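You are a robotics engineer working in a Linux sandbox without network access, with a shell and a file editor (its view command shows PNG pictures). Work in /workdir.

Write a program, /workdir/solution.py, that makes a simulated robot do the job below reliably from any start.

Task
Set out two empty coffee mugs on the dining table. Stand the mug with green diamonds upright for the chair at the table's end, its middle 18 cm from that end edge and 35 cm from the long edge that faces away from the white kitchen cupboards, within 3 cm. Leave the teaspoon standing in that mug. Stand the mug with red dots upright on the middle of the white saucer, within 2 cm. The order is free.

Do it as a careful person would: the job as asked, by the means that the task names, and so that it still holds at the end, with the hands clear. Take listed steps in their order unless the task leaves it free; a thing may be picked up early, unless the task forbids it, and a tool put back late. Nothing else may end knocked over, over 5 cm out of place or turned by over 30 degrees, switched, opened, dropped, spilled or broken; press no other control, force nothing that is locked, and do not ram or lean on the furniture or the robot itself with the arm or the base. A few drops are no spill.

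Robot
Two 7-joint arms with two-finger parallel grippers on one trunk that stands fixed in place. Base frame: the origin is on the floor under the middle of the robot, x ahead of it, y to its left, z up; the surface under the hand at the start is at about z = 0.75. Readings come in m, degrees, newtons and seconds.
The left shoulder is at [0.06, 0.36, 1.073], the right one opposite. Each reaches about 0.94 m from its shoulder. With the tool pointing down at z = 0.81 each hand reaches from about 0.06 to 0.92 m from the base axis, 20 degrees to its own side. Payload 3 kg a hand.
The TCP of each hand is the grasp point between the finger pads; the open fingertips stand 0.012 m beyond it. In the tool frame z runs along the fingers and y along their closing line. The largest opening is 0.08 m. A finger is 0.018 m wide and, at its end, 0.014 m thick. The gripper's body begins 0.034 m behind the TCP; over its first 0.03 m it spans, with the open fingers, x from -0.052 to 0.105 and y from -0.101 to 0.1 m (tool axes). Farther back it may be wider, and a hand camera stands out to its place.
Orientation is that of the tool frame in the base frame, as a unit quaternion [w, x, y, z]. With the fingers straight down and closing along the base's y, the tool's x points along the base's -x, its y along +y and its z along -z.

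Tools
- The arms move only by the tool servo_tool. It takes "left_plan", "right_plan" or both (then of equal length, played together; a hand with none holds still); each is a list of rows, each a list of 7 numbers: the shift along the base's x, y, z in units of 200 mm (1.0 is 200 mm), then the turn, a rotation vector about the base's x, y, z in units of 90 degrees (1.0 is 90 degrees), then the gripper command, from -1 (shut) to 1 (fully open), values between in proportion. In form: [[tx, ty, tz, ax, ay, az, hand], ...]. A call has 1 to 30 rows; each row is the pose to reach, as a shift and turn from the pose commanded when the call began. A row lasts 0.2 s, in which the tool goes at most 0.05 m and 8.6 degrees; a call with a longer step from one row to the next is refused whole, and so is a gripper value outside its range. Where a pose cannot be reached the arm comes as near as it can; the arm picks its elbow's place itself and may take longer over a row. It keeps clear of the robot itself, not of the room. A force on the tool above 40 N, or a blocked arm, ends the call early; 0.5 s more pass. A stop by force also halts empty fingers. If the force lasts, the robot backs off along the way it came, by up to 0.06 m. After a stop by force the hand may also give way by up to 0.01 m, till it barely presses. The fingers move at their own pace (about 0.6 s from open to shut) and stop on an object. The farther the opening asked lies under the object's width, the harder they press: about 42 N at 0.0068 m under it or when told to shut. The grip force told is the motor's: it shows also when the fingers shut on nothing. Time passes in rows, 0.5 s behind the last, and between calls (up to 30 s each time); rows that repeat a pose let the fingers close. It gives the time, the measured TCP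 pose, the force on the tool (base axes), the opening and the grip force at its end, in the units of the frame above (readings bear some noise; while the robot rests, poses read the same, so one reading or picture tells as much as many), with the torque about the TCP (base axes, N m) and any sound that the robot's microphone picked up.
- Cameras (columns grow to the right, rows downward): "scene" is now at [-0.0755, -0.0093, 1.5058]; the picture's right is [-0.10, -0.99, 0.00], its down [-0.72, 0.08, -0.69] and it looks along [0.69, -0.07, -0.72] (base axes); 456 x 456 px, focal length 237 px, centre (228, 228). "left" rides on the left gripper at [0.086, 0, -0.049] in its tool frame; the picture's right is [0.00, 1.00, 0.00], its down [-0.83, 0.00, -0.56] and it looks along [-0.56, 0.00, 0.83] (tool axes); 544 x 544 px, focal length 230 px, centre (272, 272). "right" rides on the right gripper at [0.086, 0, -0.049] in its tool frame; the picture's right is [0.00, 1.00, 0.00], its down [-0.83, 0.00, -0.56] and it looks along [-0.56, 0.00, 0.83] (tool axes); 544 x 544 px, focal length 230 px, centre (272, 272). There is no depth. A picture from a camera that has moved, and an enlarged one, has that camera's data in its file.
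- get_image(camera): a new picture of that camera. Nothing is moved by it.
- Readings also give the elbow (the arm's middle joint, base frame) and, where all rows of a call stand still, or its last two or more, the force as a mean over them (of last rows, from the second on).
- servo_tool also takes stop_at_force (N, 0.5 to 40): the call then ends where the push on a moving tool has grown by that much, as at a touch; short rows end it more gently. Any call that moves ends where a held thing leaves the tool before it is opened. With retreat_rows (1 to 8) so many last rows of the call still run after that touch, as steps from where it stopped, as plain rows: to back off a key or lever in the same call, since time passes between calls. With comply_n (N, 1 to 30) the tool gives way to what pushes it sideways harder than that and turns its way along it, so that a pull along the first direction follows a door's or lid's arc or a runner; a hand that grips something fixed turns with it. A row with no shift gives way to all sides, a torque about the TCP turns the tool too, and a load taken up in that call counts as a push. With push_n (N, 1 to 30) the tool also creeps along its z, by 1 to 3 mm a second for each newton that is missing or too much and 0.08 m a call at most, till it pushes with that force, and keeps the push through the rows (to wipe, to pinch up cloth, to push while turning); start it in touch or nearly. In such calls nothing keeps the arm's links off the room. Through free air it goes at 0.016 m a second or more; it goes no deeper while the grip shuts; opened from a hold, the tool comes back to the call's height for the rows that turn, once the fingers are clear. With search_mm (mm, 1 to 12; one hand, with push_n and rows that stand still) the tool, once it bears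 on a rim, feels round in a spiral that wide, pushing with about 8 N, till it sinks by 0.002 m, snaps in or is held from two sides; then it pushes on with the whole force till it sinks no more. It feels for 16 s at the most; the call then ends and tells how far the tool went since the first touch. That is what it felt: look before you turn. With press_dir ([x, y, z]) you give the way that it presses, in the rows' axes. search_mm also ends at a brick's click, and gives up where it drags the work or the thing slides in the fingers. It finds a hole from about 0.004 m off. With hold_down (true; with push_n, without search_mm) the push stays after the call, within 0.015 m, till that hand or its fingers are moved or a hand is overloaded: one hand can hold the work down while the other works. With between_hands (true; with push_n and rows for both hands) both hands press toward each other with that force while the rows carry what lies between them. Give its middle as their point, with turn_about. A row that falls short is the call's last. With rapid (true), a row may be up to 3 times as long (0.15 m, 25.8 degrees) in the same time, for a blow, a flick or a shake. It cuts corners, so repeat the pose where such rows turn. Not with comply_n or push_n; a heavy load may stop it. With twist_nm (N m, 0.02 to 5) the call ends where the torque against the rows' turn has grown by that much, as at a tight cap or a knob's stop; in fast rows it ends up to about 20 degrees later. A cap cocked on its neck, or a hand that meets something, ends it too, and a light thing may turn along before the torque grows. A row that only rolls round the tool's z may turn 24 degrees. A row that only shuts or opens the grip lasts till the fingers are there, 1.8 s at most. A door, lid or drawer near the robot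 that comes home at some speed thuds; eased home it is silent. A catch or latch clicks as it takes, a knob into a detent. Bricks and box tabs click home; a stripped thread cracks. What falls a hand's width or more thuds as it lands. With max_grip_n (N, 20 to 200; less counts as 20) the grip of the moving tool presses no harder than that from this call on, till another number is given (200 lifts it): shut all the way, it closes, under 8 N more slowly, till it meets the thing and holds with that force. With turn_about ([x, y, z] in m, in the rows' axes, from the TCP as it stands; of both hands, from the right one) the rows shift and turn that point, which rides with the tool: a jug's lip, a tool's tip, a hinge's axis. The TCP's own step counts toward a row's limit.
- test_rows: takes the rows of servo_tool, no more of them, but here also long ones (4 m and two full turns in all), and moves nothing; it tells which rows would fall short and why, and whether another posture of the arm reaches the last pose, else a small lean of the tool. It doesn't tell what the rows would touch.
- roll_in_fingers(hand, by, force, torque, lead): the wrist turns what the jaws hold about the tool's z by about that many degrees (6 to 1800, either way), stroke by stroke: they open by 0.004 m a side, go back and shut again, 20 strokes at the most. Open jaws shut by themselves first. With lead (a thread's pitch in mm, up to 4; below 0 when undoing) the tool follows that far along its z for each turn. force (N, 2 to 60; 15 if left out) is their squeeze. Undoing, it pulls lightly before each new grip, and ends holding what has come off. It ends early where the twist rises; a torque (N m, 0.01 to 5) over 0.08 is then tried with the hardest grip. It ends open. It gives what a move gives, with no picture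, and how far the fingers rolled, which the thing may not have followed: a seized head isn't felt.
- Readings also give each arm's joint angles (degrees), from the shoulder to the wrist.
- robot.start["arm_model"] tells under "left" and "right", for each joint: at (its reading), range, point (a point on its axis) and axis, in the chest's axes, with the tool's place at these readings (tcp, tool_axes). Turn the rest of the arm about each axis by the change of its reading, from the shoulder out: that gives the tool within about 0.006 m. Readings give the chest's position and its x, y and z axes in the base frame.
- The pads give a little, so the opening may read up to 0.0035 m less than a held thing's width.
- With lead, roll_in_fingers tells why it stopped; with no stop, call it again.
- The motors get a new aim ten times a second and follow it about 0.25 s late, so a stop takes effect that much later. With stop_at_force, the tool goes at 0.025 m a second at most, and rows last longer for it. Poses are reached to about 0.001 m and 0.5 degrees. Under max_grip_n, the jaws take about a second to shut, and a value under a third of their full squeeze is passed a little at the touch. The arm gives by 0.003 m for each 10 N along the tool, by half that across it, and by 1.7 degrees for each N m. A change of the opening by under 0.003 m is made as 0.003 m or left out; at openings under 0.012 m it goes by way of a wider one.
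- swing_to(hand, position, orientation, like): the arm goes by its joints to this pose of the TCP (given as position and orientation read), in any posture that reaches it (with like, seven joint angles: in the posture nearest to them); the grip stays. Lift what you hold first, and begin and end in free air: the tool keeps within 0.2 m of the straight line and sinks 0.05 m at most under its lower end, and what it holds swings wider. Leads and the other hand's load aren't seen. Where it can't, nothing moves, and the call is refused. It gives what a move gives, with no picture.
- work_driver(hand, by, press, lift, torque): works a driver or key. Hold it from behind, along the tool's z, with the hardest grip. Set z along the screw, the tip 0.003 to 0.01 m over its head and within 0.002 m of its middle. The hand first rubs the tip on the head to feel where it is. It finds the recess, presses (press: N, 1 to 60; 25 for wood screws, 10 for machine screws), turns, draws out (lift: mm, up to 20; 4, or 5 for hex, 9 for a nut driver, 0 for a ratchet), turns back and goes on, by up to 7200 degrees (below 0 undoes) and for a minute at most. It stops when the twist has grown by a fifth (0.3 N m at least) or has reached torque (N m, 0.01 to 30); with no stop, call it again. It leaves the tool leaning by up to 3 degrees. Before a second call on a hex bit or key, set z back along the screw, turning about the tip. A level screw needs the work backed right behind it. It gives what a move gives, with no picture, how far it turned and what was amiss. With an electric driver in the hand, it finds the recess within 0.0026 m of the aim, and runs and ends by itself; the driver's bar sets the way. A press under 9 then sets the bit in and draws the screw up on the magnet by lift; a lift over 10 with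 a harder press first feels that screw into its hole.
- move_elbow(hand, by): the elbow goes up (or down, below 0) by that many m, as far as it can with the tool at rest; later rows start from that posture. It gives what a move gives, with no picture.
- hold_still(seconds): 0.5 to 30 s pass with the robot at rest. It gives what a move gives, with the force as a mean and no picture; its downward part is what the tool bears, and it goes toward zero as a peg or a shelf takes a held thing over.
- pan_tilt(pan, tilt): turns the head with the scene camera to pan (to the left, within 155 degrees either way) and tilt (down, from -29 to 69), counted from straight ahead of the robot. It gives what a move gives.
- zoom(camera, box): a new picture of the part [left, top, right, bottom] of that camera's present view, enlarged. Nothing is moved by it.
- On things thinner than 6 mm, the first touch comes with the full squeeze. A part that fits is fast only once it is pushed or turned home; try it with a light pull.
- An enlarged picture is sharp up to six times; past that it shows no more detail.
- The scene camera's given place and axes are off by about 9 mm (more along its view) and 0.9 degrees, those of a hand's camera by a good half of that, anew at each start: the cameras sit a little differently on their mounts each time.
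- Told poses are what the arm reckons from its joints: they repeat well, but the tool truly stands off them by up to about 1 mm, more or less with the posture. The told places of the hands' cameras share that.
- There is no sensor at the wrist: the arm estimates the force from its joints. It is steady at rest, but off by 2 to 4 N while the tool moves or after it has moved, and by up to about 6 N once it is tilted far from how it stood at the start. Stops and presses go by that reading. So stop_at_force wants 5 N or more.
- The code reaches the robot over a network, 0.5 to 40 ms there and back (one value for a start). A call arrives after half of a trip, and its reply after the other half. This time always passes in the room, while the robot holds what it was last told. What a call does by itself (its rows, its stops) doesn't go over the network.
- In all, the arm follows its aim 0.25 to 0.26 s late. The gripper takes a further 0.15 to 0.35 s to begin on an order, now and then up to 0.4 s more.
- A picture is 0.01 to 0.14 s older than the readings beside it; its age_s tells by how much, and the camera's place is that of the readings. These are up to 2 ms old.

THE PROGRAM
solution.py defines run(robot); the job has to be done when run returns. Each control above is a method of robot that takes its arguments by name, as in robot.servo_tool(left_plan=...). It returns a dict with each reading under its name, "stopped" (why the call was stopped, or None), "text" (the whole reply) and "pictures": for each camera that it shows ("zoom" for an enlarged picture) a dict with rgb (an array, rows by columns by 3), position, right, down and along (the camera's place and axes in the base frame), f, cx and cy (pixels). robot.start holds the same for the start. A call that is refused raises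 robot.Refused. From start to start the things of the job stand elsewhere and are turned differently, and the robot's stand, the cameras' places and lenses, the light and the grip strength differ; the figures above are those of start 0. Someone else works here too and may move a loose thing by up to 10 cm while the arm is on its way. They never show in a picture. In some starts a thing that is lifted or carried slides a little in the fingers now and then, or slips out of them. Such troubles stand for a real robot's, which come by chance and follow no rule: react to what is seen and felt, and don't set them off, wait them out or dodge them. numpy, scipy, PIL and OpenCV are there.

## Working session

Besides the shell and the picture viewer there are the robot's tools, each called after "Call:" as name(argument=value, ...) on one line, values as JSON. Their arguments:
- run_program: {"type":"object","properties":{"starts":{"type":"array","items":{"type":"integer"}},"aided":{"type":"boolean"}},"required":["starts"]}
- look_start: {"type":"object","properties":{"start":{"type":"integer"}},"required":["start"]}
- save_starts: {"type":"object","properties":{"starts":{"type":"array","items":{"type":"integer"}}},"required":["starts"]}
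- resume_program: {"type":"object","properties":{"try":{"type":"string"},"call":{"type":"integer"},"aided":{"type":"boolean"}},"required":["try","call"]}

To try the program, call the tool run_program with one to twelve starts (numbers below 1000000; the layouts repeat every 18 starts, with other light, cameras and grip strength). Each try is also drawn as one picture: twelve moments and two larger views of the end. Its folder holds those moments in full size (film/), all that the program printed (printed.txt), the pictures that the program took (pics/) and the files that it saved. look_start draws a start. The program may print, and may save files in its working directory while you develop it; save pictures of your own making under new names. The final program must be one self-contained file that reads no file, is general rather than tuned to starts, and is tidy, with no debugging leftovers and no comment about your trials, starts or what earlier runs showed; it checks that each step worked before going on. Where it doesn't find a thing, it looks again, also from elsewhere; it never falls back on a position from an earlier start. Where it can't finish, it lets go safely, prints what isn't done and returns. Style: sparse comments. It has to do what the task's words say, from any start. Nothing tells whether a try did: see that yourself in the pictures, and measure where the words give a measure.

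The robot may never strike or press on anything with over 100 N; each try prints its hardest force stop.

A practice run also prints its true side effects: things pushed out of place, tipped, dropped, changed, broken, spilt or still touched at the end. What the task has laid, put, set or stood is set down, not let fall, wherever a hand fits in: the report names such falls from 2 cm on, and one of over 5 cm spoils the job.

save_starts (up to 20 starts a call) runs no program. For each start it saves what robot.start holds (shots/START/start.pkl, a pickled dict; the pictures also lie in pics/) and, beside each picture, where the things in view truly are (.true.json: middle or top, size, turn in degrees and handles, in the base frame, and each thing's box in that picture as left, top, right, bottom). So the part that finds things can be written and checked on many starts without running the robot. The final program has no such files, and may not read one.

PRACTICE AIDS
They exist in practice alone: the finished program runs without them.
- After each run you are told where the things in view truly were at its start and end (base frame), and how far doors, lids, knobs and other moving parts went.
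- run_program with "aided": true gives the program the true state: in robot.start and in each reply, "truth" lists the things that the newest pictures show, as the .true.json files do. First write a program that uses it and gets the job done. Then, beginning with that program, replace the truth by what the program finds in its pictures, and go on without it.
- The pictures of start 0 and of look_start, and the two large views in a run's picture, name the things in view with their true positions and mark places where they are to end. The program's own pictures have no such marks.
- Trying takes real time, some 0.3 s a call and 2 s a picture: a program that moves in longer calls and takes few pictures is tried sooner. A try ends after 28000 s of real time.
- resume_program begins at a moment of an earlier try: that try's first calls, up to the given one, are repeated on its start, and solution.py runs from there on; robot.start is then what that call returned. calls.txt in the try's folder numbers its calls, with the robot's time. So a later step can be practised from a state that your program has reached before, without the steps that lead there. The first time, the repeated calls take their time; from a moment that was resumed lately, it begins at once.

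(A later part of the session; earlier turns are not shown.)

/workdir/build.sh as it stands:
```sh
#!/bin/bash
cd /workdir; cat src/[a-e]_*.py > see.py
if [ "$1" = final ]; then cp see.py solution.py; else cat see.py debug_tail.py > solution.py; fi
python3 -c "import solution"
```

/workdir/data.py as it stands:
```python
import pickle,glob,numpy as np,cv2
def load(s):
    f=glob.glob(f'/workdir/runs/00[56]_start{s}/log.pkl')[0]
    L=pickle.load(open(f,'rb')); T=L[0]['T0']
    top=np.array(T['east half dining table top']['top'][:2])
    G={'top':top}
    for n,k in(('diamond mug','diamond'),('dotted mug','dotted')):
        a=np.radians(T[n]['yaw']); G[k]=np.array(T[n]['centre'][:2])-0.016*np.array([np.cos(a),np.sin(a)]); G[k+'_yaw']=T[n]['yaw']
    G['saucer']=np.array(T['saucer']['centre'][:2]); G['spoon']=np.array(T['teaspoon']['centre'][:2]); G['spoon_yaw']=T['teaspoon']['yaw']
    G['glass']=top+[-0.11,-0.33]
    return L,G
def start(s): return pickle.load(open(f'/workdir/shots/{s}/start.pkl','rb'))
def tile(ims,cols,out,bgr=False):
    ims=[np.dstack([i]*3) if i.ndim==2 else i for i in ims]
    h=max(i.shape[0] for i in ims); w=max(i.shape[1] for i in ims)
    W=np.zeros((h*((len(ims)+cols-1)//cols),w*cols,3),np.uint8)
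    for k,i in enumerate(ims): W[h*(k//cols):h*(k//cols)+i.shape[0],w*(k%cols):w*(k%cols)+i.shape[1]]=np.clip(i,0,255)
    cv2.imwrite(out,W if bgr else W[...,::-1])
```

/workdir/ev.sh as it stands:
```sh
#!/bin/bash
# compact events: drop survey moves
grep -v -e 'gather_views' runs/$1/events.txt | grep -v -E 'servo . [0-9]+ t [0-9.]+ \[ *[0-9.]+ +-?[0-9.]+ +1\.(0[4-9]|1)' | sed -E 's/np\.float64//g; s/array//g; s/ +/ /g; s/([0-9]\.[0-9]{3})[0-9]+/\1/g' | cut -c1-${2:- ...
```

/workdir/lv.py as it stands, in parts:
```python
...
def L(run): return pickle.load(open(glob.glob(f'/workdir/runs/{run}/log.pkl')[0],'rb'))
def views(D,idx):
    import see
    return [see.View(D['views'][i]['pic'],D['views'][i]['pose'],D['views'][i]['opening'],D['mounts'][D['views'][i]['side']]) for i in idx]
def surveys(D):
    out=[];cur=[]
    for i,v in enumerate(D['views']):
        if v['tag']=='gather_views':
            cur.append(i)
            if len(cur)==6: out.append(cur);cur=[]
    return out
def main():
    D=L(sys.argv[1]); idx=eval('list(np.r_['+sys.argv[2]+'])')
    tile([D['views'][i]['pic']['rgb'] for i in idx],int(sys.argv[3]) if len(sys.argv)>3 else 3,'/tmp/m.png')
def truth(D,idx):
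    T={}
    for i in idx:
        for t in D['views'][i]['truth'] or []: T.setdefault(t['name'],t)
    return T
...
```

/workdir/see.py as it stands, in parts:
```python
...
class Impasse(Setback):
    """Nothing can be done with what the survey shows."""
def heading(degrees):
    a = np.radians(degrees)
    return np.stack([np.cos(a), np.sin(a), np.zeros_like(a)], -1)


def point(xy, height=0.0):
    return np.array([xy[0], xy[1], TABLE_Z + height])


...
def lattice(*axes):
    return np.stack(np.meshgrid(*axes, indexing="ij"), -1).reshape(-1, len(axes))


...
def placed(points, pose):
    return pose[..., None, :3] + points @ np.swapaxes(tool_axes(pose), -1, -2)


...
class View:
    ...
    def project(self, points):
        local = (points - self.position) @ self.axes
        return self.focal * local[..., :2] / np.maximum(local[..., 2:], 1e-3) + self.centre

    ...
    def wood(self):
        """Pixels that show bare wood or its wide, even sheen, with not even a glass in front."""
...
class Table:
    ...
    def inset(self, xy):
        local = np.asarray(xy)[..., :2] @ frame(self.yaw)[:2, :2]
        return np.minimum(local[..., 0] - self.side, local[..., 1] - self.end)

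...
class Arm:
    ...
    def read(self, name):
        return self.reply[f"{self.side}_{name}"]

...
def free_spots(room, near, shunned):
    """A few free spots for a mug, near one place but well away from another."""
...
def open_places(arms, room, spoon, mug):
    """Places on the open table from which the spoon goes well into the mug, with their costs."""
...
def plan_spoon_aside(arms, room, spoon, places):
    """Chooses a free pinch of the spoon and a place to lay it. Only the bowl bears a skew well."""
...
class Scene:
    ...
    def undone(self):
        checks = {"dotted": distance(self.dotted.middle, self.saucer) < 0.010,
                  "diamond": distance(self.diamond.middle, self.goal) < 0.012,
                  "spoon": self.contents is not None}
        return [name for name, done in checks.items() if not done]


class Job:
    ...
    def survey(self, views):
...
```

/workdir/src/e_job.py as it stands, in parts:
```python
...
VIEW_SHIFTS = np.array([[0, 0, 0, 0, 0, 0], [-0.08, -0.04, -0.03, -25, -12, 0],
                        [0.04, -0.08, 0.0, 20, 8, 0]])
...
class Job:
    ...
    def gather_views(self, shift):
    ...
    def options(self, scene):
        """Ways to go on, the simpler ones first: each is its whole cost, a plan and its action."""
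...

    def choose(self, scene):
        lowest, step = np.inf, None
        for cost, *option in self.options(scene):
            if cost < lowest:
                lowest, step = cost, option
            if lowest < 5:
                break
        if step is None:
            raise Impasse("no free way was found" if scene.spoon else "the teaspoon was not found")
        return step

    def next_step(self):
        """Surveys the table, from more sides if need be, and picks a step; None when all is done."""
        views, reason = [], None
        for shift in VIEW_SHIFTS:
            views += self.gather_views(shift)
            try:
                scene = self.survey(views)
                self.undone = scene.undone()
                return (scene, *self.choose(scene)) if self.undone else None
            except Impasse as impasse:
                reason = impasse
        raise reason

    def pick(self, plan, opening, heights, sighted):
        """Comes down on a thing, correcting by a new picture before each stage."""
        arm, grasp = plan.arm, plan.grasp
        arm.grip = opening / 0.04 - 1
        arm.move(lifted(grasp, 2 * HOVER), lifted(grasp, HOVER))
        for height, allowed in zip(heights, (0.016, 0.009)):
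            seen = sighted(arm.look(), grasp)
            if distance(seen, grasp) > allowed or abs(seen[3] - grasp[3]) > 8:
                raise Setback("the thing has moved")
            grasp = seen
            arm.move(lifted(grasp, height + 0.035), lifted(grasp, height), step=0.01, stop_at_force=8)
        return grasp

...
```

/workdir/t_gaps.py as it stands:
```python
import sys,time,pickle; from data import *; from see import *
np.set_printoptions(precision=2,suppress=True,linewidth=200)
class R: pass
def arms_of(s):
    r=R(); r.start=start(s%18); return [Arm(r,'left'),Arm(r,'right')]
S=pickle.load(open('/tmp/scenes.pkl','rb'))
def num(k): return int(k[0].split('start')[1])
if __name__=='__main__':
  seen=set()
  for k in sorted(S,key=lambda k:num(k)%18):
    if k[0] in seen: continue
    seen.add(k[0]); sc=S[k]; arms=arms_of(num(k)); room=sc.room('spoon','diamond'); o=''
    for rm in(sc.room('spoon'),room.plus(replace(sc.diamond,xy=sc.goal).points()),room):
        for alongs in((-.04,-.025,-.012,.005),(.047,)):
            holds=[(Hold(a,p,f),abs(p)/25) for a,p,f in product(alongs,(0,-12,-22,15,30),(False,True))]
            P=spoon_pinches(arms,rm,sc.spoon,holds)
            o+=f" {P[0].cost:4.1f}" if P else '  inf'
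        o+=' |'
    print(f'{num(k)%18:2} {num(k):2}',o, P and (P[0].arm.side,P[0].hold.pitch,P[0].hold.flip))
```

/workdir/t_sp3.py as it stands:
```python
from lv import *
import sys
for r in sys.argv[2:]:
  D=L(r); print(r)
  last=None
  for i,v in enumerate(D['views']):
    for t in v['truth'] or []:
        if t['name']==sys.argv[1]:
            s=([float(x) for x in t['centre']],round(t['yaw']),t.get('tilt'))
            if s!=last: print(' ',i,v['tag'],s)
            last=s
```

```bash
cd /workdir && cat > t_m2.py <<'E'
from t_gaps import *
from lv import *
def px(p): return (int((0.45-p[1])*650),int((1.05-p[0])*650))
def draw(clouds,table,spots=(),places=(),plan=None):
    im=np.zeros((470,600,3),np.uint8)
    G=lattice(np.arange(0.3,1.05,0.01),np.arange(-.5,.45,.01))
    for g in G[table.inset(G)>0]: cv2.circle(im,px(g),4,(45,35,25),-1)
    P=np.vstack(clouds); P=P[np.argsort(P[:,2])]
    col=cv2.applyColorMap(np.clip((P[:,2]-.75)/0.2*255+30,0,255).astype(np.uint8)[:,None],cv2.COLORMAP_JET)[:,0][:,::-1]
    for p,c in zip(P,col): cv2.circle(im,px(p),2,c.tolist(),-1)
    for s,c in places:
        b=point(s.xy)+0.02*heading(s.yaw); cv2.line(im,px(s.xy),px(b),(255,255,255) if c<3 else (120,120,120),1); cv2.circle(im,px(s.xy),2,(255,255,255))
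    for s in spots: cv2.circle(im,px(s),26,(0,255,0))
    if plan and plan.arm:
        for pose in plan.route:
            for p in placed(plan.shape,pose): cv2.circle(im,px(p),0,(255,0,255))
    return im
if __name__=='__main__':
  o=[]
  for a in sys.argv[1:]:
    r,k=a.split(':'); D=L(r); job=Job.__new__(Job); job.table=None
    sc=job.survey(views(D,surveys(D)[int(k)])); arms=arms_of(num((r,))); final=replace(sc.diamond,xy=sc.goal)
    room=sc.room('spoon','diamond'); pl=open_places(arms,room,sc.spoon,final)
    d=plan_spoon_aside(arms,room,sc.spoon,pl); print(a,d.cost,d.hold)
    im=draw([sc.room().tree.data],sc.table,free_spots(sc.room('diamond'),sc.diamond.xy,sc.spoon.xy),pl,d); cv2.drawMarker(im,px(sc.goal),(255,255,0)); o.append(im)
  tile(o,2,'/tmp/m.png')
E
grep -n "def tile" -A8 data.py; python3 t_m2.py 018_start72:1 018_start36:1 018_start63:1 018_start49:1
```

```text
13:def tile(ims,cols,out,bgr=False):
14-    ims=[np.dstack([i]*3) if i.ndim==2 else i for i in ims]
15-    h=max(i.shape[0] for i in ims); w=max(i.shape[1] for i in ims)
16-    W=np.zeros((h*((len(ims)+cols-1)//cols),w*cols,3),np.uint8)
17-    for k,i in enumerate(ims): W[h*(k//cols):h*(k//cols)+i.shape[0],w*(k%cols):w*(k%cols)+i.shape[1]]=np.clip(i,0,255)
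18-    cv2.imwrite(out,W if bgr else W[...,::-1])
018_start72:1 12.623195679984539 Hold(along=0.047, pitch=30, flip=False, skew=60)
018_start36:1 7.028318008208793 Hold(along=0.047, pitch=-12, flip=False, skew=-30)
018_start63:1 21.045069547256595 Hold(along=-0.04, pitch=30, flip=False, skew=0)
018_start49:1 12.464916871300957 Hold(along=-0.025, pitch=30, flip=True, skew=0)
```

View /tmp/m.png

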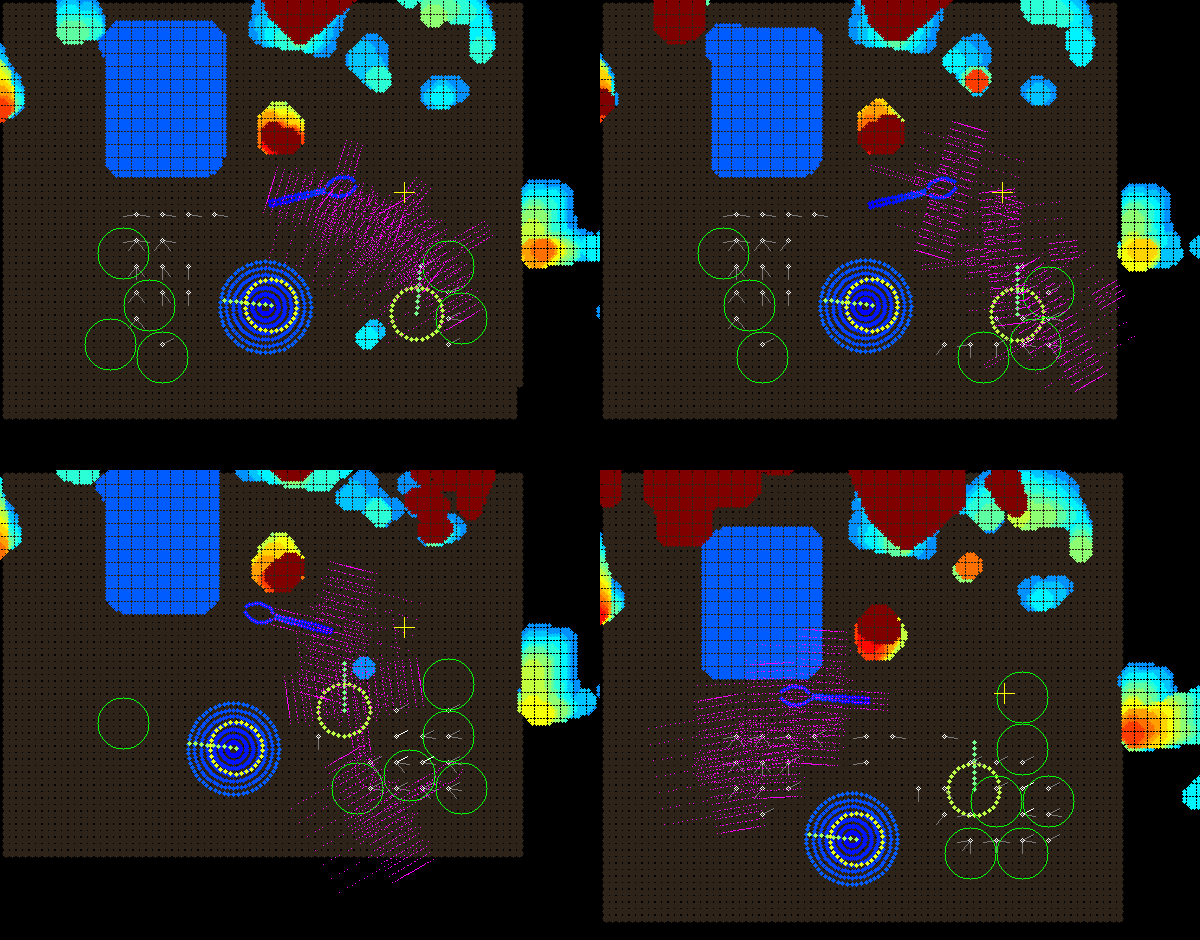

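```bash
cd /workdir && cat > /tmp/b.py <<'E'
import sys; sys.path.insert(0,'/workdir')
from t_gaps import *
from lv import *
o=[]
for r,k,p in(('018_start72',1,(0.54,-0.12)),('018_start63',1,(0.745,-0.11))):
    D=L(r); V=views(D,surveys(D)[k])
    for v in V:
        c=v.project(point(p,0.005)).astype(int); im=np.clip(v.rgb,0,255).astype(np.uint8).copy(); w=v.wood()
        im2=im.copy(); im2[~w]=im2[~w]//2+[0,0,120]
        for i in(im,im2): cv2.circle(i,tuple(map(int,c)),9,(255,0,0))
        P=lambda i:np.pad(i,((200,200),(200,200),(0,0)))[c[1]+150:c[1]+250,c[0]+150:c[0]+250]
        o.append(cv2.resize(np.vstack([P(im),P(im2)]),None,fx=1.8,fy=1.8))
tile(o,6,'/tmp/m.png')
E
python3 /tmp/b.py
```

```text
(no output)
```

View /tmp/m.png

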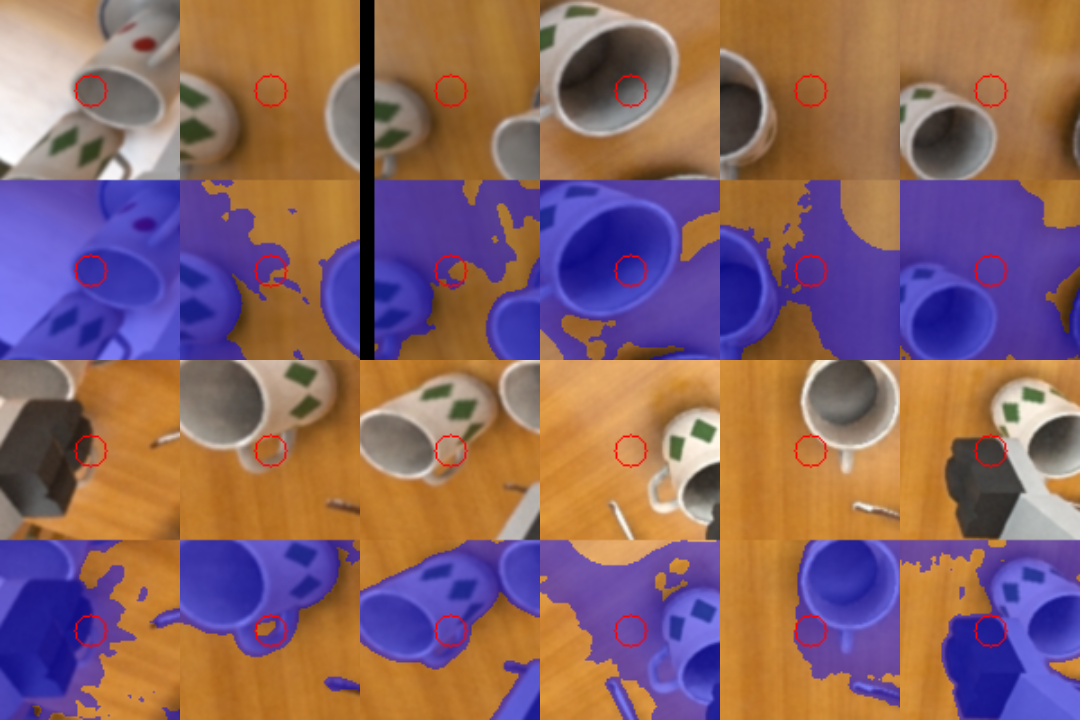

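```bash
cd /workdir && grep -l -E "SURVEY (12|18)|IMPASSE" runs/*/events.txt; cat > /tmp/c.py <<'E'
import sys; sys.path.insert(0,'/workdir')
from t_m2 import *
import see
o=[]
for r in('015_start72','014_start31'):
    D=L(r); SV=surveys(D)
    for n in (1,2,3):
        idx=sum(SV[-3:][:n],[]); job=Job.__new__(Job); job.table=None
        try: sc=job.survey(views(D,idx))
        except Impasse as e: print(e); continue
        print(r,n,sc.undone(),see.SCORES,[t['centre'] for t in truth(D,idx).values() if t['name']=='teaspoon'])
        im=draw([sc.room().tree.data],sc.table)
        for i in idx:
            for t in D['views'][i]['truth'] or []:
                if t['name']=='drinking glass': cv2.circle(im,px(t['centre']),23,(255,255,255))
        o.append(im[:,50:550])
tile(o,3,'/tmp/m.png')
E
python3 /tmp/c.py
```

```text
runs/012_start9/events.txt
runs/014_start18/events.txt
runs/014_start27/events.txt
runs/014_start31/events.txt
runs/015_start39/events.txt
runs/015_start45/events.txt
runs/015_start63/events.txt
runs/015_start72/events.txt
runs/018_start58/events.txt
015_start72 1 ['spoon'] {'lying': 0.4, 'standing': np.float64(0.23749571341976394)} [[0.365, -0.34, 0.007]]
015_start72 2 ['spoon'] {'lying': 0.4, 'standing': np.float64(0.18331406045086432)} [[0.365, -0.34, 0.007]]
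015_start72 3 ['spoon'] {'lying': 0.4, 'standing': np.float64(0.2516079692108441)} [[0.365, -0.34, 0.007]]
014_start31 1 [] {'lying': 0.4, 'standing': np.float64(0.6146396035204522)} [[0.68, -0.148, 0.823]]
014_start31 2 [] {'lying': 0.4, 'standing': np.float64(0.6018339246012969)} [[0.68, -0.148, 0.823]]
014_start31 3 [] {'lying': 0.4, 'standing': np.float64(0.6665607401021679)} [[0.68, -0.148, 0.823]]
```

View /tmp/m.png

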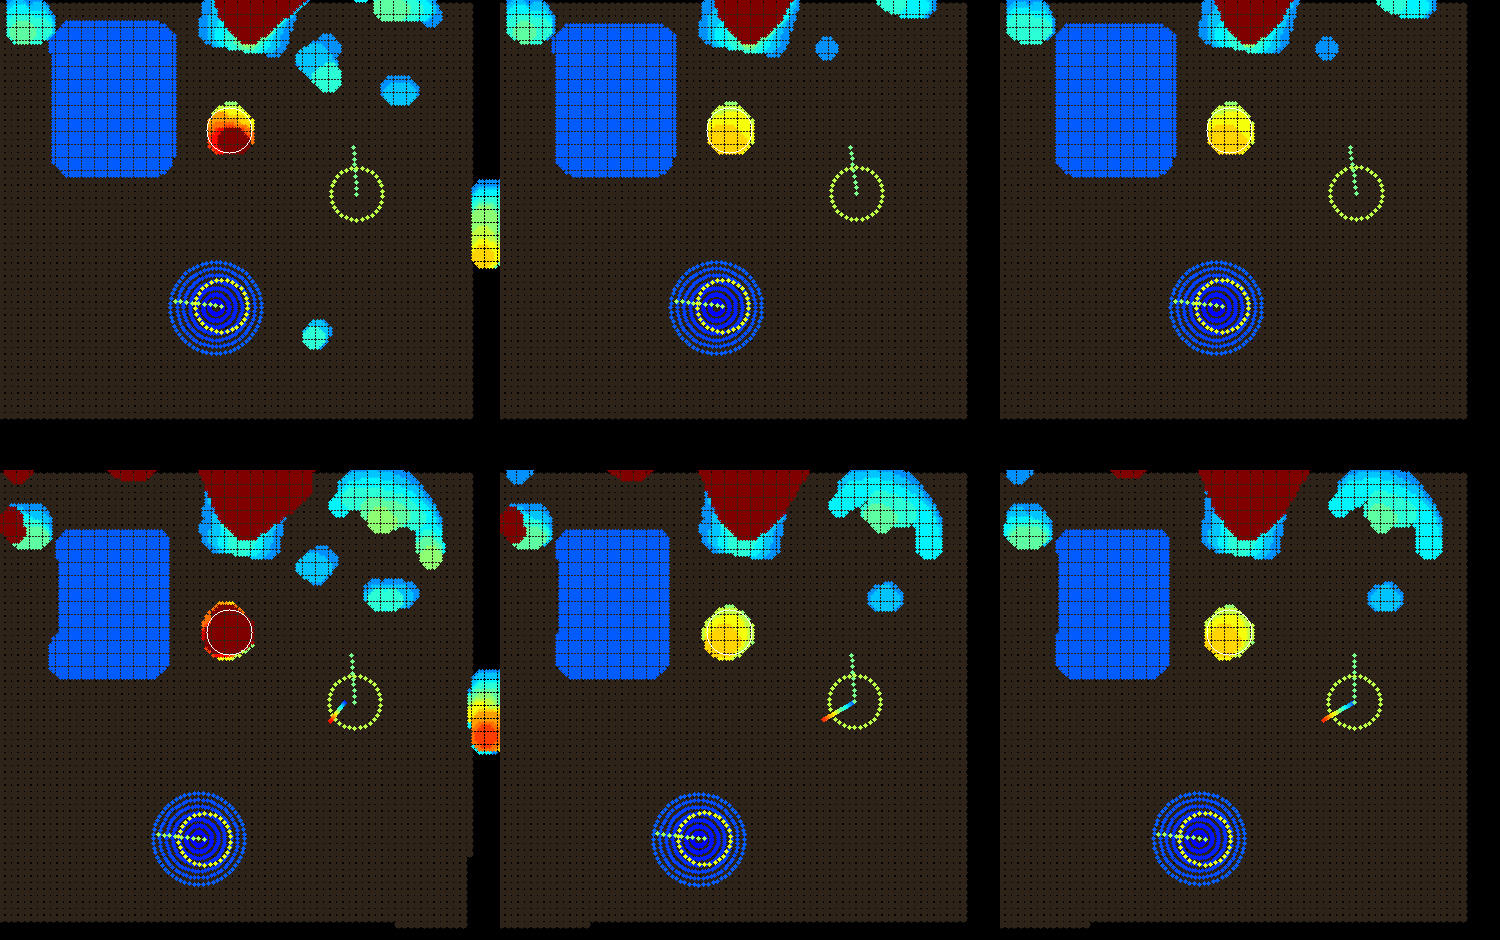

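```bash
cd /workdir && python3 - <<'E'
p='src/e_job.py'; s=open(p).read()
old=s[s.index("    def choose(self"):s.index("    def pick(self")]
new='''    def choose(self, scene):
        best = np.inf, None, None
        for option in self.options(scene):
            best = min(best, option, key=lambda o: o[0])
            if best[0] < 5:
                break
        if np.isinf(best[0]):
            raise Impasse("no free way was found" if scene.spoon else "the teaspoon was not found")
        return best

    def next_step(self):
        """Surveys the table, from more sides if need be, and picks a step; None when all is done."""
        views, step, reason = [], None, None
        for shift in VIEW_SHIFTS:
            views += self.gather_views(shift)
            try:
                scene = self.survey(views)
                self.undone = scene.undone()
                if not self.undone:
                    return None
                cost, plan, action = self.choose(scene)
                step = scene, plan, action
                if cost < 8 or shift.any():
                    break
            except Impasse as impasse:
                reason = impasse
        if step is None:
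            raise reason
        return step

'''
s=s.replace(old,new)
open(p,'w').write(s)
E
./build.sh; sed -n '/def choose/,/def pick(/p' src/e_job.py
```

```text
    def choose(self, scene):
        best = np.inf, None, None
        for option in self.options(scene):
            best = min(best, option, key=lambda o: o[0])
            if best[0] < 5:
                break
        if np.isinf(best[0]):
            raise Impasse("no free way was found" if scene.spoon else "the teaspoon was not found")
        return best

    def next_step(self):
        """Surveys the table, from more sides if need be, and picks a step; None when all is done."""
        views, step, reason = [], None, None
        for shift in VIEW_SHIFTS:
            views += self.gather_views(shift)
            try:
                scene = self.survey(views)
                self.undone = scene.undone()
                if not self.undone:
                    return None
                cost, plan, action = self.choose(scene)
                step = scene, plan, action
                if cost < 8 or shift.any():
                    break
            except Impasse as impasse:
                reason = impasse
        if step is None:
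            raise reason
        return step

    def pick(self, plan, opening, heights, sighted):
```

Call:
run_program(starts=[45,72,63,36,39,49], aided=true)

```text
start 45: the program ran to its end; ended at 447 s after 200 calls; force stops 0; side effects: none; picture: runs/019_start45/film.png
truly, at the start (base frame, m): diamond mug middle [0.695, -0.079, 0.794], turned 0.0 degrees; east half dining table top top [1.01, 0.35, 0.75], turned -90.0 degrees; teaspoon middle [0.819, 0.002, 0.757], turned 77.0 degrees; dotted mug middle [0.754, 0.323, 0.794], turned 90.0 degrees; saucer middle [0.622, 0.091, 0.761], turned -28.0 degrees; kitchen scale tare button middle [0.864, 0.145, 0.769], slid to -0.0 (shut 0.0, open 0.002); drinking glass middle [0.8, 0.5, 0.795], turned -90.0 degrees
truly, at the end (base frame, m): diamond mug middle [0.813, -0.173, 0.794], turned 2.0 degrees; east half dining table top top [1.01, 0.35, 0.75], turned -90.0 degrees; teaspoon middle [0.792, -0.145, 0.823], turned -80.0 degrees; dotted mug middle [0.622, 0.101, 0.802], turned 85.0 degrees; saucer middle [0.622, 0.091, 0.761], turned -28.0 degrees
truly, parts that move: kitchen scale tare button slides from 0 (shut) to 2 (open) mm: -0 at the start, -0 to -0 on the way, -0 at the end; candle lighter igniter slides from 0 (shut) to 3 (open) mm: -0 at the start, -0 to -0 on the way, -0 at the end; candle lighter gas slider slides from 0 (shut) to 12 (open) mm: 0 at the start, 0 to 0 on the way, 0 at the end; soda maker head slides from 0 (shut) to 52 (open) mm: 0.2 at the start, 0.2 to 0.2 on the way, 0.2 at the end
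dotte 0l; diamo 0r; lay_s 13r; diamo 0r; stand 2r; Done.

start 72: the program ran to its end; ended at 903 s after 358 calls; force stops 0; side effects: none; picture: runs/019_start72/film.png
truly, at the start (base frame, m): diamond mug middle [0.584, -0.192, 0.794], turned 0.0 degrees; east half dining table top top [0.96, 0.35, 0.75], turned -90.0 degrees; teaspoon middle [0.753, -0.03, 0.757], turned -77.0 degrees; dotted mug middle [0.67, 0.207, 0.794], turned 90.0 degrees; saucer middle [0.579, 0.038, 0.761], turned -63.0 degrees; kitchen scale tare button middle [0.814, 0.145, 0.769], slid to -0.0 (shut 0.0, open 0.002); drinking glass middle [0.85, 0.02, 0.795], turned -90.0 degrees
truly, at the end (base frame, m): diamond mug middle [0.77, -0.168, 0.794], turned -3.0 degrees; east half dining table top top [0.96, 0.35, 0.75], turned -90.0 degrees; teaspoon middle [0.738, -0.141, 0.823], turned -65.0 degrees; dotted mug middle [0.581, 0.049, 0.802], turned 82.0 degrees; saucer middle [0.579, 0.038, 0.761], turned -63.0 degrees
truly, parts that move: kitchen scale tare button slides from 0 (shut) to 2 (open) mm: -0 at the start, -0 to -0 on the way, -0 at the end; soda maker head slides from 0 (shut) to 52 (open) mm: 0.2 at the start, 0.2 to 0.2 on the way, 0.2 at the end; candle lighter igniter slides from 0 (shut) to 3 (open) mm: -0 at the start, -0 to -0 on the way, -0 at the end; candle lighter gas slider slides from 0 (shut) to 12 (open) mm: 0 at the start, 0 to 0 on the way, 0 at the end; soda maker gas button slides from 0 (shut) to 8 (open) mm: -0 at the start, -0 to -0 on the way, -0 at the end
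dotte 0l; diamo 0l; lay_s 4r; Looking again: the thing has moved
lay_s 4r; diamo 0r; lay_s 3l; stand 7r; Looking again: stopped in row 4 (right hand): the held thing left the tool; the commanded pose is now the measured one
stand 4r; Looking again: the spoon has turned in the fingers
stand 5r; Done.

start 63: the program ran to its end; ended at 443 s after 214 calls; force stops 0; side effects: none; picture: runs/019_start63/film.png
truly, at the start (base frame, m): diamond mug middle [0.695, -0.079, 0.794], turned 0.0 degrees; east half dining table top top [1.01, 0.35, 0.75], turned -90.0 degrees; teaspoon middle [0.819, 0.002, 0.757], turned 77.0 degrees; dotted mug middle [0.754, 0.323, 0.794], turned 90.0 degrees; saucer middle [0.622, 0.091, 0.761], turned -28.0 degrees; kitchen scale tare button middle [0.864, 0.145, 0.769], slid to -0.0 (shut 0.0, open 0.002); drinking glass middle [0.8, 0.5, 0.795], turned -90.0 degrees
truly, at the end (base frame, m): diamond mug middle [0.817, -0.173, 0.794], turned 2.0 degrees; east half dining table top top [1.01, 0.35, 0.75], turned -90.0 degrees; teaspoon middle [0.806, -0.144, 0.823], turned -98.0 degrees; dotted mug middle [0.624, 0.101, 0.802], turned 84.0 degrees; saucer middle [0.622, 0.091, 0.761], turned -28.0 degrees
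truly, parts that move: kitchen scale tare button slides from 0 (shut) to 2 (open) mm: -0 at the start, -0 to -0 on the way, -0 at the end; candle lighter igniter slides from 0 (shut) to 3 (open) mm: -0 at the start, -0 to -0 on the way, -0 at the end; candle lighter gas slider slides from 0 (shut) to 12 (open) mm: 0 at the start, 0 to 0 on the way, 0 at the end; soda maker head slides from 0 (shut) to 52 (open) mm: 0.2 at the start, 0.2 to 0.2 on the way, 0.2 at the end; soda maker gas button slides from 0 (shut) to 8 (open) mm: -0 at the start, -0 to -0 on the way, -0 at the end
dotte 0l; diamo 0r; IMP a mug was not found standing; lay_s 14r; IMP a mug was not found standing; diamo 1r; stand 2r; Done.

start 36: the program ran to its end; ended at 439 s after 201 calls; force stops 0; side effects: none; picture: runs/019_start36/film.png
truly, at the start (base frame, m): diamond mug middle [0.584, -0.192, 0.794], turned 0.0 degrees; east half dining table top top [0.96, 0.35, 0.75], turned -90.0 degrees; teaspoon middle [0.753, -0.03, 0.757], turned -77.0 degrees; dotted mug middle [0.67, 0.207, 0.794], turned 90.0 degrees; saucer middle [0.579, 0.038, 0.761], turned -63.0 degrees; kitchen scale tare button middle [0.814, 0.145, 0.769], slid to -0.0 (shut 0.0, open 0.002)
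truly, at the end (base frame, m): diamond mug middle [0.764, -0.167, 0.794], turned 5.0 degrees; east half dining table top top [0.96, 0.35, 0.75], turned -90.0 degrees; teaspoon middle [0.732, -0.142, 0.824], turned -55.0 degrees; dotted mug middle [0.582, 0.048, 0.802], turned 82.0 degrees; saucer middle [0.579, 0.038, 0.761], turned -63.0 degrees; drinking glass middle [0.75, 0.5, 0.795], turned -90.0 degrees
truly, parts that move: kitchen scale tare button slides from 0 (shut) to 2 (open) mm: -0 at the start, -0 to -0 on the way, -0 at the end; candle lighter igniter slides from 0 (shut) to 3 (open) mm: -0 at the start, -0 to -0 on the way, -0 at the end; candle lighter gas slider slides from 0 (shut) to 12 (open) mm: 0 at the start, 0 to 0 on the way, 0 at the end; soda maker head slides from 0 (shut) to 52 (open) mm: 0.2 at the start, 0.2 to 0.2 on the way, 0.2 at the end; soda maker gas button slides from 0 (shut) to 8 (open) mm: -0 at the start, -0 to -0 on the way, -0 at the end
dotte 0l; diamo 0l; lay_s 4r; diamo 0r; stand 4r; Done.

start 39: the program ran to its end; ended at 800 s after 359 calls; force stops 0; side effects: none; picture: runs/019_start39/film.png
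truly, at the start (base frame, m): diamond mug middle [0.663, -0.161, 0.794], turned 0.0 degrees; east half dining table top top [0.96, 0.3, 0.75], turned -90.0 degrees; teaspoon middle [0.77, -0.077, 0.757], turned 80.0 degrees; dotted mug middle [0.703, 0.086, 0.794], turned 90.0 degrees; saucer middle [0.483, 0.064, 0.761], turned 140.0 degrees; kitchen scale tare button middle [0.814, 0.095, 0.769], slid to -0.0 (shut 0.0, open 0.002); drinking glass middle [0.85, -0.03, 0.795], turned -90.0 degrees
truly, at the end (base frame, m): diamond mug middle [0.769, -0.219, 0.794], turned -2.0 degrees; east half dining table top top [0.96, 0.3, 0.75], turned -90.0 degrees; teaspoon middle [0.757, -0.191, 0.821], turned -108.0 degrees; dotted mug middle [0.488, 0.07, 0.802], turned 83.0 degrees; saucer middle [0.483, 0.064, 0.761], turned 140.0 degrees; drinking glass middle [0.75, 0.45, 0.795], turned -90.0 degrees
truly, parts that move: kitchen scale tare button slides from 0 (shut) to 2 (open) mm: -0 at the start, -0 to -0 on the way, -0 at the end; candle lighter gas slider slides from 0 (shut) to 12 (open) mm: 0 at the start, 0 to 0 on the way, 0 at the end; soda maker head slides from 0 (shut) to 52 (open) mm: 0.2 at the start, 0.2 to 0.2 on the way, 0.2 at the end; soda maker gas button slides from 0 (shut) to 8 (open) mm: -0 at the start, -0 to -0 on the way, -0 at the end
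dotte 0l; diamo 0r; lay_s 7r; Looking again: stopped in row 16 (right hand): the held thing left the tool; the commanded pose is now the measured one
diamo 0r; lay_s 2l; stand 0r; Looking again: the spoon has turned in the fingers
stand 4r; Looking again: stopped in row 5 (right hand): the held thing left the tool; the commanded pose is now the measured one
lay_s 2r; stand 1r; Looking again: stopped in row 7 (right hand): the held thing left the tool; the commanded pose is now the measured one
stand 1r; Done.

start 49: the program ran to its end; ended at 1481 s after 635 calls; force stops 0; side effects: none; picture: runs/019_start49/film.png
truly, at the start (base frame, m): diamond mug middle [0.574, -0.126, 0.794], turned 0.0 degrees; east half dining table top top [0.91, 0.35, 0.75], turned -90.0 degrees; teaspoon middle [0.7, 0.103, 0.757], turned 87.0 degrees; dotted mug middle [0.631, 0.262, 0.794], turned 90.0 degrees; saucer middle [0.481, 0.064, 0.761], turned -170.0 degrees; cardamom bun middle [0.889, -0.177, 0.775]; drinking glass middle [0.7, 0.5, 0.795], turned -90.0 degrees
truly, at the end (base frame, m): diamond mug middle [0.716, -0.166, 0.794], turned 23.0 degrees; east half dining table top top [0.91, 0.35, 0.75], turned -90.0 degrees; teaspoon middle [0.687, -0.149, 0.823], turned -60.0 degrees; dotted mug middle [0.481, 0.072, 0.802], turned 84.0 degrees; saucer middle [0.481, 0.064, 0.761], turned -170.0 degrees; drinking glass middle [0.7, 0.5, 0.795], turned -90.0 degrees
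truly, parts that move: candle lighter igniter slides from 0 (shut) to 3 (open) mm: -0 at the start, -0 to -0 on the way, -0 at the end; candle lighter gas slider slides from 0 (shut) to 12 (open) mm: 0 at the start, 0 to 0 on the way, 0 at the end; kitchen scale tare button slides from 0 (shut) to 2 (open) mm: -0 at the start, -0 to -0 on the way, -0 at the end; soda maker head slides from 0 (shut) to 52 (open) mm: 0.2 at the start, 0.2 to 0.2 on the way, 0.2 at the end; soda maker gas button slides from 0 (shut) to 8 (open) mm: -0 at the start, -0 to -0 on the way, -0 at the end
dotte 0l; diamo 0r; lay_s 12l; stand 4l; Looking again: stopped in row 14 (left hand): the held thing left the tool; the commanded pose is now the measured one
diamo 1r; lay_s 4r; diamo 0r; diamo 0r; stand 3r; Looking again: the fingers do not hold what they should
stand 6r; Looking again: stopped in row 5 (right hand): the held thing left the tool; the commanded pose is now the measured one
dotte 0r; Looking again: stopped in row 5 (right hand): the force on the tool changed by as much as was asked; the commanded pose now lies on the row's line, as far along as the tool got
dotte 0l; lay_s 3l; dotte 0l; stand 1r; Looking again: stopped in row 1 (right hand): the held thing left the tool; the commanded pose is now the measured one
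lay_s 3l; stand 4r; Done.
```

```bash
cd /workdir && python3 t_sp3.py teaspoon 019_start49 019_start39 019_start72;  python3 t_sp3.py 'dotted mug' 019_start49; python3 t_sp3.py 'diamond mug' 019_start49; python3 t_sp3.py saucer 019_start49; ./ev.sh 019_start49 130 | grep -E 'SURVEY|STEP|SETB'; ./ev.sh 019_start63 130 | grep -E 'SURVEY|STEP|SETB|IMP'
```

```text
019_start49
  0 gather_views ([0.7, 0.103, 0.757], 87, 0)
  37 gather_views ([0.6, 0.239, 0.757], 100, 0)
  45 gather_views ([0.669, -0.069, 0.759], 103, 13)
  59 gather_views ([0.668, -0.07, 0.757], 103, 13)
  73 gather_views ([0.552, -0.182, 0.757], -79, 18)
  97 gather_views ([0.557, -0.179, 0.757], -77, 13)
  105 gather_views ([0.543, -0.049, 0.758], -94, 176)
  148 gather_views ([0.56, -0.159, 0.758], -60, 176)
  165 gather_views ([0.507, -0.082, 0.758], -56, 176)
  179 gather_views ([0.484, -0.208, 0.758], -61, 176)
  187 stand_spoon ([0.686, -0.15, 0.931], -61, 101)
  188 gather_views ([0.687, -0.149, 0.823], -60, 108)
019_start39
  0 gather_views ([0.77, -0.077, 0.757], 80, 0)
  37 gather_views ([0.65, -0.119, 0.757], -21, 18)
  53 gather_views ([0.601, -0.16, 0.757], -60, 0)
  61 stand_spoon ([0.73, -0.175, 0.932], 120, 110)
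  62 gather_views ([0.597, -0.155, 0.757], -60, 0)
  70 gather_views ([0.559, -0.084, 0.757], -62, 13)
  78 gather_views ([0.56, -0.201, 0.757], -61, 13)
  86 gather_views ([0.654, -0.084, 0.757], -97, 13)
  94 stand_spoon ([0.757, -0.188, 0.932], -113, 78)
  95 gather_views ([0.757, -0.191, 0.821], -108, 72)
019_start72
  0 gather_views ([0.753, -0.03, 0.757], -77, 0)
  51 gather_views ([0.602, -0.243, 0.757], -60, 0)
  67 gather_views ([0.519, -0.238, 0.757], -61, 0)
  75 gather_views ([0.462, -0.152, 0.757], -55, 18)
  89 stand_spoon ([0.742, -0.139, 0.93], -28, 101)
  90 gather_views ([0.475, -0.143, 0.757], -40, 13)
  104 stand_spoon ([0.739, -0.144, 0.929], -67, 76)
  105 gather_views ([0.738, -0.141, 0.823], -65, 77)
019_start49
  0 gather_views ([0.631, 0.262, 0.794], 90, 0)
  8 move_mug ([0.488, 0.074, 0.82], 82, 2)
  9 gather_views ([0.485, 0.072, 0.802], 83, 0)
  119 gather_views ([0.485, 0.072, 0.802], 82, 0)
  133 move_mug ([0.482, 0.08, 0.826], 82, 1)
  134 gather_views ([0.48, 0.081, 0.802], 82, 0)
  156 move_mug ([0.484, 0.073, 0.836], 84, 1)
  157 gather_views ([0.481, 0.072, 0.802], 84, 0)
019_start49
  0 gather_views ([0.574, -0.126, 0.794], 0, 0)
  23 gather_views ([0.711, -0.174, 0.794], 0, 0)
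  59 gather_views ([0.589, 0.22, 0.794], 5, 0)
  81 gather_views ([0.699, -0.172, 0.794], 16, 0)
  89 gather_views ([0.716, -0.166, 0.794], 23, 0)
019_start49
  0 gather_views ([0.481, 0.064, 0.761], -170, 0)
SURVEY 6 ['dotted', 'diamond', 'spoon'] lying 0.74 standing None err [148. 185.] [-140. 47.]
STEP move_dotted
SURVEY 6 ['diamond', 'spoon'] lying 0.76 standing None err [-0. -4.] [-139. 47.]
SURVEY 12 ['diamond', 'spoon'] lying 0.76 standing None err [ 1. -4.] [-139. 47.]
STEP move_diamond
SURVEY 6 ['spoon'] lying 0.76 standing None err [-2. -3.] [-3. -1.]
SURVEY 12 ['spoon'] lying 0.76 standing None err [ 0. -4.] [-2. -1.]
STEP lay_spoon_aside
SURVEY 6 ['spoon'] lying 0.68 standing None err [-1. -4.] [-3. -1.]
STEP stand_spoon
SETBACK stopped in row 14 (left hand): the held thing left the tool; the commanded pose is now the measured one
SURVEY 6 ['spoon'] lying 0.6 standing None err [-0. -4.] [-3. -2.]
SURVEY 12 ['spoon'] lying 0.65 standing None err [ 1. -4.] [-2. -1.]
STEP move_diamond
SURVEY 6 ['diamond', 'spoon'] lying 0.69 standing None err [-1. -3.] [-126. 391.]
SURVEY 12 ['diamond', 'spoon'] lying 0.73 standing None err [-0. -5.] [-126. 390.]
STEP lay_spoon_aside
SURVEY 6 ['diamond', 'spoon'] lying 0.68 standing None err [-1. -5.] [-126. 390.]
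STEP move_diamond
SURVEY 6 ['diamond', 'spoon'] lying 0.69 standing None err [-1. -3.] [-14. -2.]
STEP move_diamond
SURVEY 6 ['spoon'] lying 0.69 standing None err [-3. -3.] [2. 2.]
STEP stand_spoon
SETBACK the fingers do not hold what they should
SURVEY 6 ['spoon'] lying 0.7 standing None err [-1. -4.] [3. 3.]
STEP stand_spoon
SETBACK stopped in row 5 (right hand): the held thing left the tool; the commanded pose is now the measured one
SURVEY 6 ['spoon'] lying 0.64 standing None err [-2. -3.] [3. 2.]
SURVEY 12 ['dotted', 'spoon'] lying 0.65 standing None err [ 3. -13.] [4. 2.]
STEP move_dotted
SETBACK stopped in row 5 (right hand): the force on the tool changed by as much as was asked; the commanded pose now lies on the r
SURVEY 6 ['spoon'] lying 0.64 standing None err [-3. -3.] [3. 2.]
SURVEY 12 ['dotted', 'spoon'] lying 0.65 standing None err [ -1. -11.] [3. 2.]
STEP move_dotted
SURVEY 6 ['spoon'] lying 0.64 standing None err [-7. 6.] [3. 2.]
SURVEY 12 ['spoon'] lying 0.67 standing None err [-6. 5.] [3. 3.]
STEP lay_spoon_aside
SURVEY 6 ['dotted', 'spoon'] lying 0.63 standing None err [-9. 7.] [2. 2.]
STEP move_dotted
SURVEY 6 ['spoon'] lying 0.62 standing None err [-3. -5.] [3. 2.]
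STEP stand_spoon
SETBACK stopped in row 1 (right hand): the held thing left the tool; the commanded pose is now the measured one
SURVEY 6 ['spoon'] lying 0.62 standing None err [-7. -3.] [3. 2.]
SURVEY 12 ['spoon'] lying 0.62 standing None err [-4. -5.] [4. 2.]
STEP lay_spoon_aside
SURVEY 6 ['spoon'] lying 0.61 standing None err [-4. -4.] [3. 2.]
STEP stand_spoon
SURVEY 6 [] lying 0.4 standing 0.67 err [-3. -5.] [3. 2.]
SURVEY 6 ['dotted', 'diamond', 'spoon'] lying 0.68 standing None err [132. 221.] [-123. 93.]
STEP move_dotted
SURVEY 6 ['diamond', 'spoon'] lying 0.68 standing None err [2. 0.] [-123. 93.]
SURVEY 12 ['diamond', 'spoon'] lying 0.7 standing None err [ 2. -0.] [-123. 93.]
STEP move_diamond
IMPASSE a mug was not found standing
SURVEY 12 ['diamond', 'spoon'] lying 0.71 standing None err [2. 0.] [-249. -88.]
STEP lay_spoon_aside
IMPASSE a mug was not found standing
SURVEY 12 ['diamond', 'spoon'] lying 0.74 standing None err [2. 1.] [-249. -88.]
STEP move_diamond
SURVEY 6 ['spoon'] lying 0.75 standing None err [ 3. -1.] [-1. -3.]
STEP stand_spoon
SURVEY 6 [] lying 0.4 standing 0.69 err [2. 1.] [-1. -1.]
```

```bash
cd /workdir && ./ev.sh 019_start49 150 | awk '/STEP stand_spoon/{n++} n>=2' | grep -v -e plan_ -e elbow -e find_s | sed -n 1,14p;  ./ev.sh 019_start49 150 | awk '/STEP move_dotted/{n++} n>=2' | grep -v -e plan_ -e elbow -e find_s | sed -n 1,36p
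```

```text
STEP stand_spoon
 servo r 18 t 740.2 [ 0.548 -0.156 0.866 100.185 30.08 -0.374] w 0.027 F [2.9, 0.5, -2.0] j [ 22 21 8 123 -40 54 -42] 
look 95 right pick
fit_spoon (Spoon(xy=([ 0.551, -0.182]), yaw=(281.25)), 0.520) 0.0s
 servo r 8 t 743.6 [ 0.545 -0.156 0.794 101.215 29.953 0.145] w 0.027 F [1.9, 1.5, 1.9] j [ 23 30 7 121 -44 49 -37] 
look 96 right pick
fit_spoon (Spoon(xy=([ 0.551, -0.181]), yaw=(281.25)), 0.461) 0.0s
 servo r 6 t 746.3 [ 0.546 -0.155 0.777 101.215 29.953 0.145] w 0.027 F [3.4, 0.8, 0.7] j [ 23 33 6 120 -46 48 -35] 
 servo r 8 t 748.4 [ 0.545 -0.154 0.766 101.54 29.999 -0.102] w 0.027 F [3.5, 0.6, -0.5] j [ 23 34 6 120 -47 46 -34] 
 servo r 1 t 749.5 [ 0.545 -0.154 0.766 101.54 29.999 -0.102] w 0.006 F [3.4, 0.6, -0.3] j [ 24 34 6 120 -47 46 -34] 
 servo r 3 t 750.6 [ 0.546 -0.155 0.78 101.124 29.902 -0.138] w 0.000 F [2.1, 1.0, -1.2] j [ 23 32 6 120 -46 48 -35] 
 servo r 1 t 751.7 [ 0.546 -0.155 0.78 101.124 29.902 -0.138] w 0.026 F [2.6, 1.6, -1.0] j [ 23 32 6 120 -46 48 -35] 
SETBACK the fingers do not hold what they should
 servo r 9 t 758.4 [ 0.546 -0.156 1. 101.124 29.902 -0.138] w 0.026 F [2.0, -0.5, -1.5] j [ 21 7 11 121 -32 67 -53] 
STEP move_dotted
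 servo r 15 t 922.8 [ 0.484 0.091 0.928 -8.261 -0.114 0.008] w 0.036 F [-0.5, -1.1, -0.8] j [ 34 22 14 111 -7 47 60] 
look 117 right pick
fit_mug (([0.484, 0.056]), 0.722) 0.0s
 servo r 7 t 925.6 [ 0.489 0.093 0.87 -7.796 0. 0. ] w 0.036 F [-0.5, -0.5, -1.3] j [ 34 29 13 111 -9 41 60] 
look 118 right pick
fit_mug (([0.484, 0.056]), 0.666) 0.0s
 servo r 5 t 927.7 [ 0.489 0.092 0.844 -8.261 0.008 0.114] w 0.036 F [1.5, -1.4, -0.3] j [ 35 32 12 111 -10 38 61] stopped in row 5 (right hand): the 
SETBACK stopped in row 5 (right hand): the force on the tool changed by as much as was asked; the commanded pose now lies on the row's line, as far al
 servo r 7 t 933.9 [ 0.489 0.091 0.999 -8.261 0. 0. ] w 0.036 F [1.0, -1.3, -1.4] j [ 33 17 14 107 -5 56 58] 
SURVEY 6 ['spoon'] lying 0.64 standing None err [-3. -3.] [3. 2.]
 servo l 12 t 983.9 [ 0.581 0.34 1.021 -75.329 -7.312 0.285] w 0.079 F [-0.6, -1.0, 2.4] j [ 10 -2 -10 130 9 51 -80] 
 servo r 12 t 992.0 [ 0.6 -0.26 1.021 74.932 -7.202 -0.029] w 0.08 F [0.9, -2.1, -0.3] j [ 18 2 -9 125 9 51 -72] 
SURVEY 12 ['dotted', 'spoon'] lying 0.65 standing None err [ -1. -11.] [3. 2.]
STEP move_dotted
 servo l 12 t 1014.1 [ 0.474 0.018 0.928 -7.91 -0.221 0.13 ] w 0.036 F [-0.8, 0.5, 1.1] j [ 26 10 13 129 -4 41 34] 
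look 131 left pick
fit_mug (([0.483, 0.055]), 0.676) 0.0s
 servo l 7 t 1017.0 [ 0.478 0.018 0.871 -7.91 -0.138 -0.335] w 0.036 F [0.0, -0.8, 2.3] j [ 27 17 12 130 -6 33 35] 
look 132 left pick
fit_mug (([0.483, 0.055]), 0.610) 0.0s
 servo l 5 t 1019.2 [ 0.478 0.019 0.828 -7.91 -0.098 0.236] w 0.036 F [-0.6, 0.1, 2.7] j [ 28 23 10 129 -9 29 38] 
 servo l 1 t 1020.3 [ 0.478 0.019 0.828 -7.911 0.367 0.319] w 0.003 F [-0.6, -1.1, 3.1] j [ 28 23 11 129 -8 29 37] 
 servo l 3 t 1021.5 [ 0.478 0.019 0.842 -8.376 -0.131 -0.22 ] w 0.003 F [-0.5, -1.8, -4.3] j [ 27 21 11 130 -8 30 36] 
 servo l 2 t 1022.4 [ 0.477 0.018 0.863 -7.91 -0.106 0.122] w 0.004 F [0.0, 4.1, 0.8] j [ 27 18 12 130 -7 33 36] 
 servo l 1 t 1023.1 [ 0.475 0.024 0.863 -7.91 -0.114 0.008] w 0.003 F [0.5, -1.1, -1.9] j [ 27 17 12 131 -7 32 36] 
 servo l 1 t 1023.8 [ 0.475 0.028 0.863 -7.91 -0.114 0.008] w 0.003 F [0.2, -0.1, -1.3] j [ 26 17 12 131 -6 32 35] 
look 133 left move_mug
fit_saucer (([0.481, 0.063]), 0.996) 0.0s
 servo l 2 t 1024.9 [ 0.472 0.031 0.85 -7.91 -0.114 0.008] w 0.003 F [0.7, -1.5, -1.2] j [ 27 18 11 132 -7 30 36] 
 servo l 18 t 1027.7 [ 0.472 0.03 0.839 -7.797 0.374 0.434] w 0.003 F [1.0, -1.1, -1.0] j [ 27 20 11 131 -8 30 36] stopped in row 12 (left hand): the 
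 servo l 1 t 1028.8 [ 0.473 0.031 0.838 -8.26 0.449 -0.147] w 0.035 F [0.7, -1.5, -0.2] j [ 27 20 11 132 -7 29 35] 
 servo l 7 t 1030.7 [ 0.472 0.031 1.001 -8.26 0.449 -0.147] w 0.035 F [-0.5, -0.3, -0.3] j [ 25 2 14 128 0 51 30] 
SURVEY 6 ['spoon'] lying 0.64 standing None err [-7. 6.] [3. 2.]
 servo l 12 t 1083.8 [ 0.58 0.339 1.019 -74.778 -6.699 -0.077] w 0.079 F [-1.4, 0.2, 1.7] j [ 16 -2 -15 130 8 51 -79] 
 servo r 12 t 1092.9 [ 0.6 -0.26 1.02 75.026 -6.947 0.014] w 0.08 F [1.0, -0.7, 0.9] j [ 13 2 -4 125 8 51 -71] 
```

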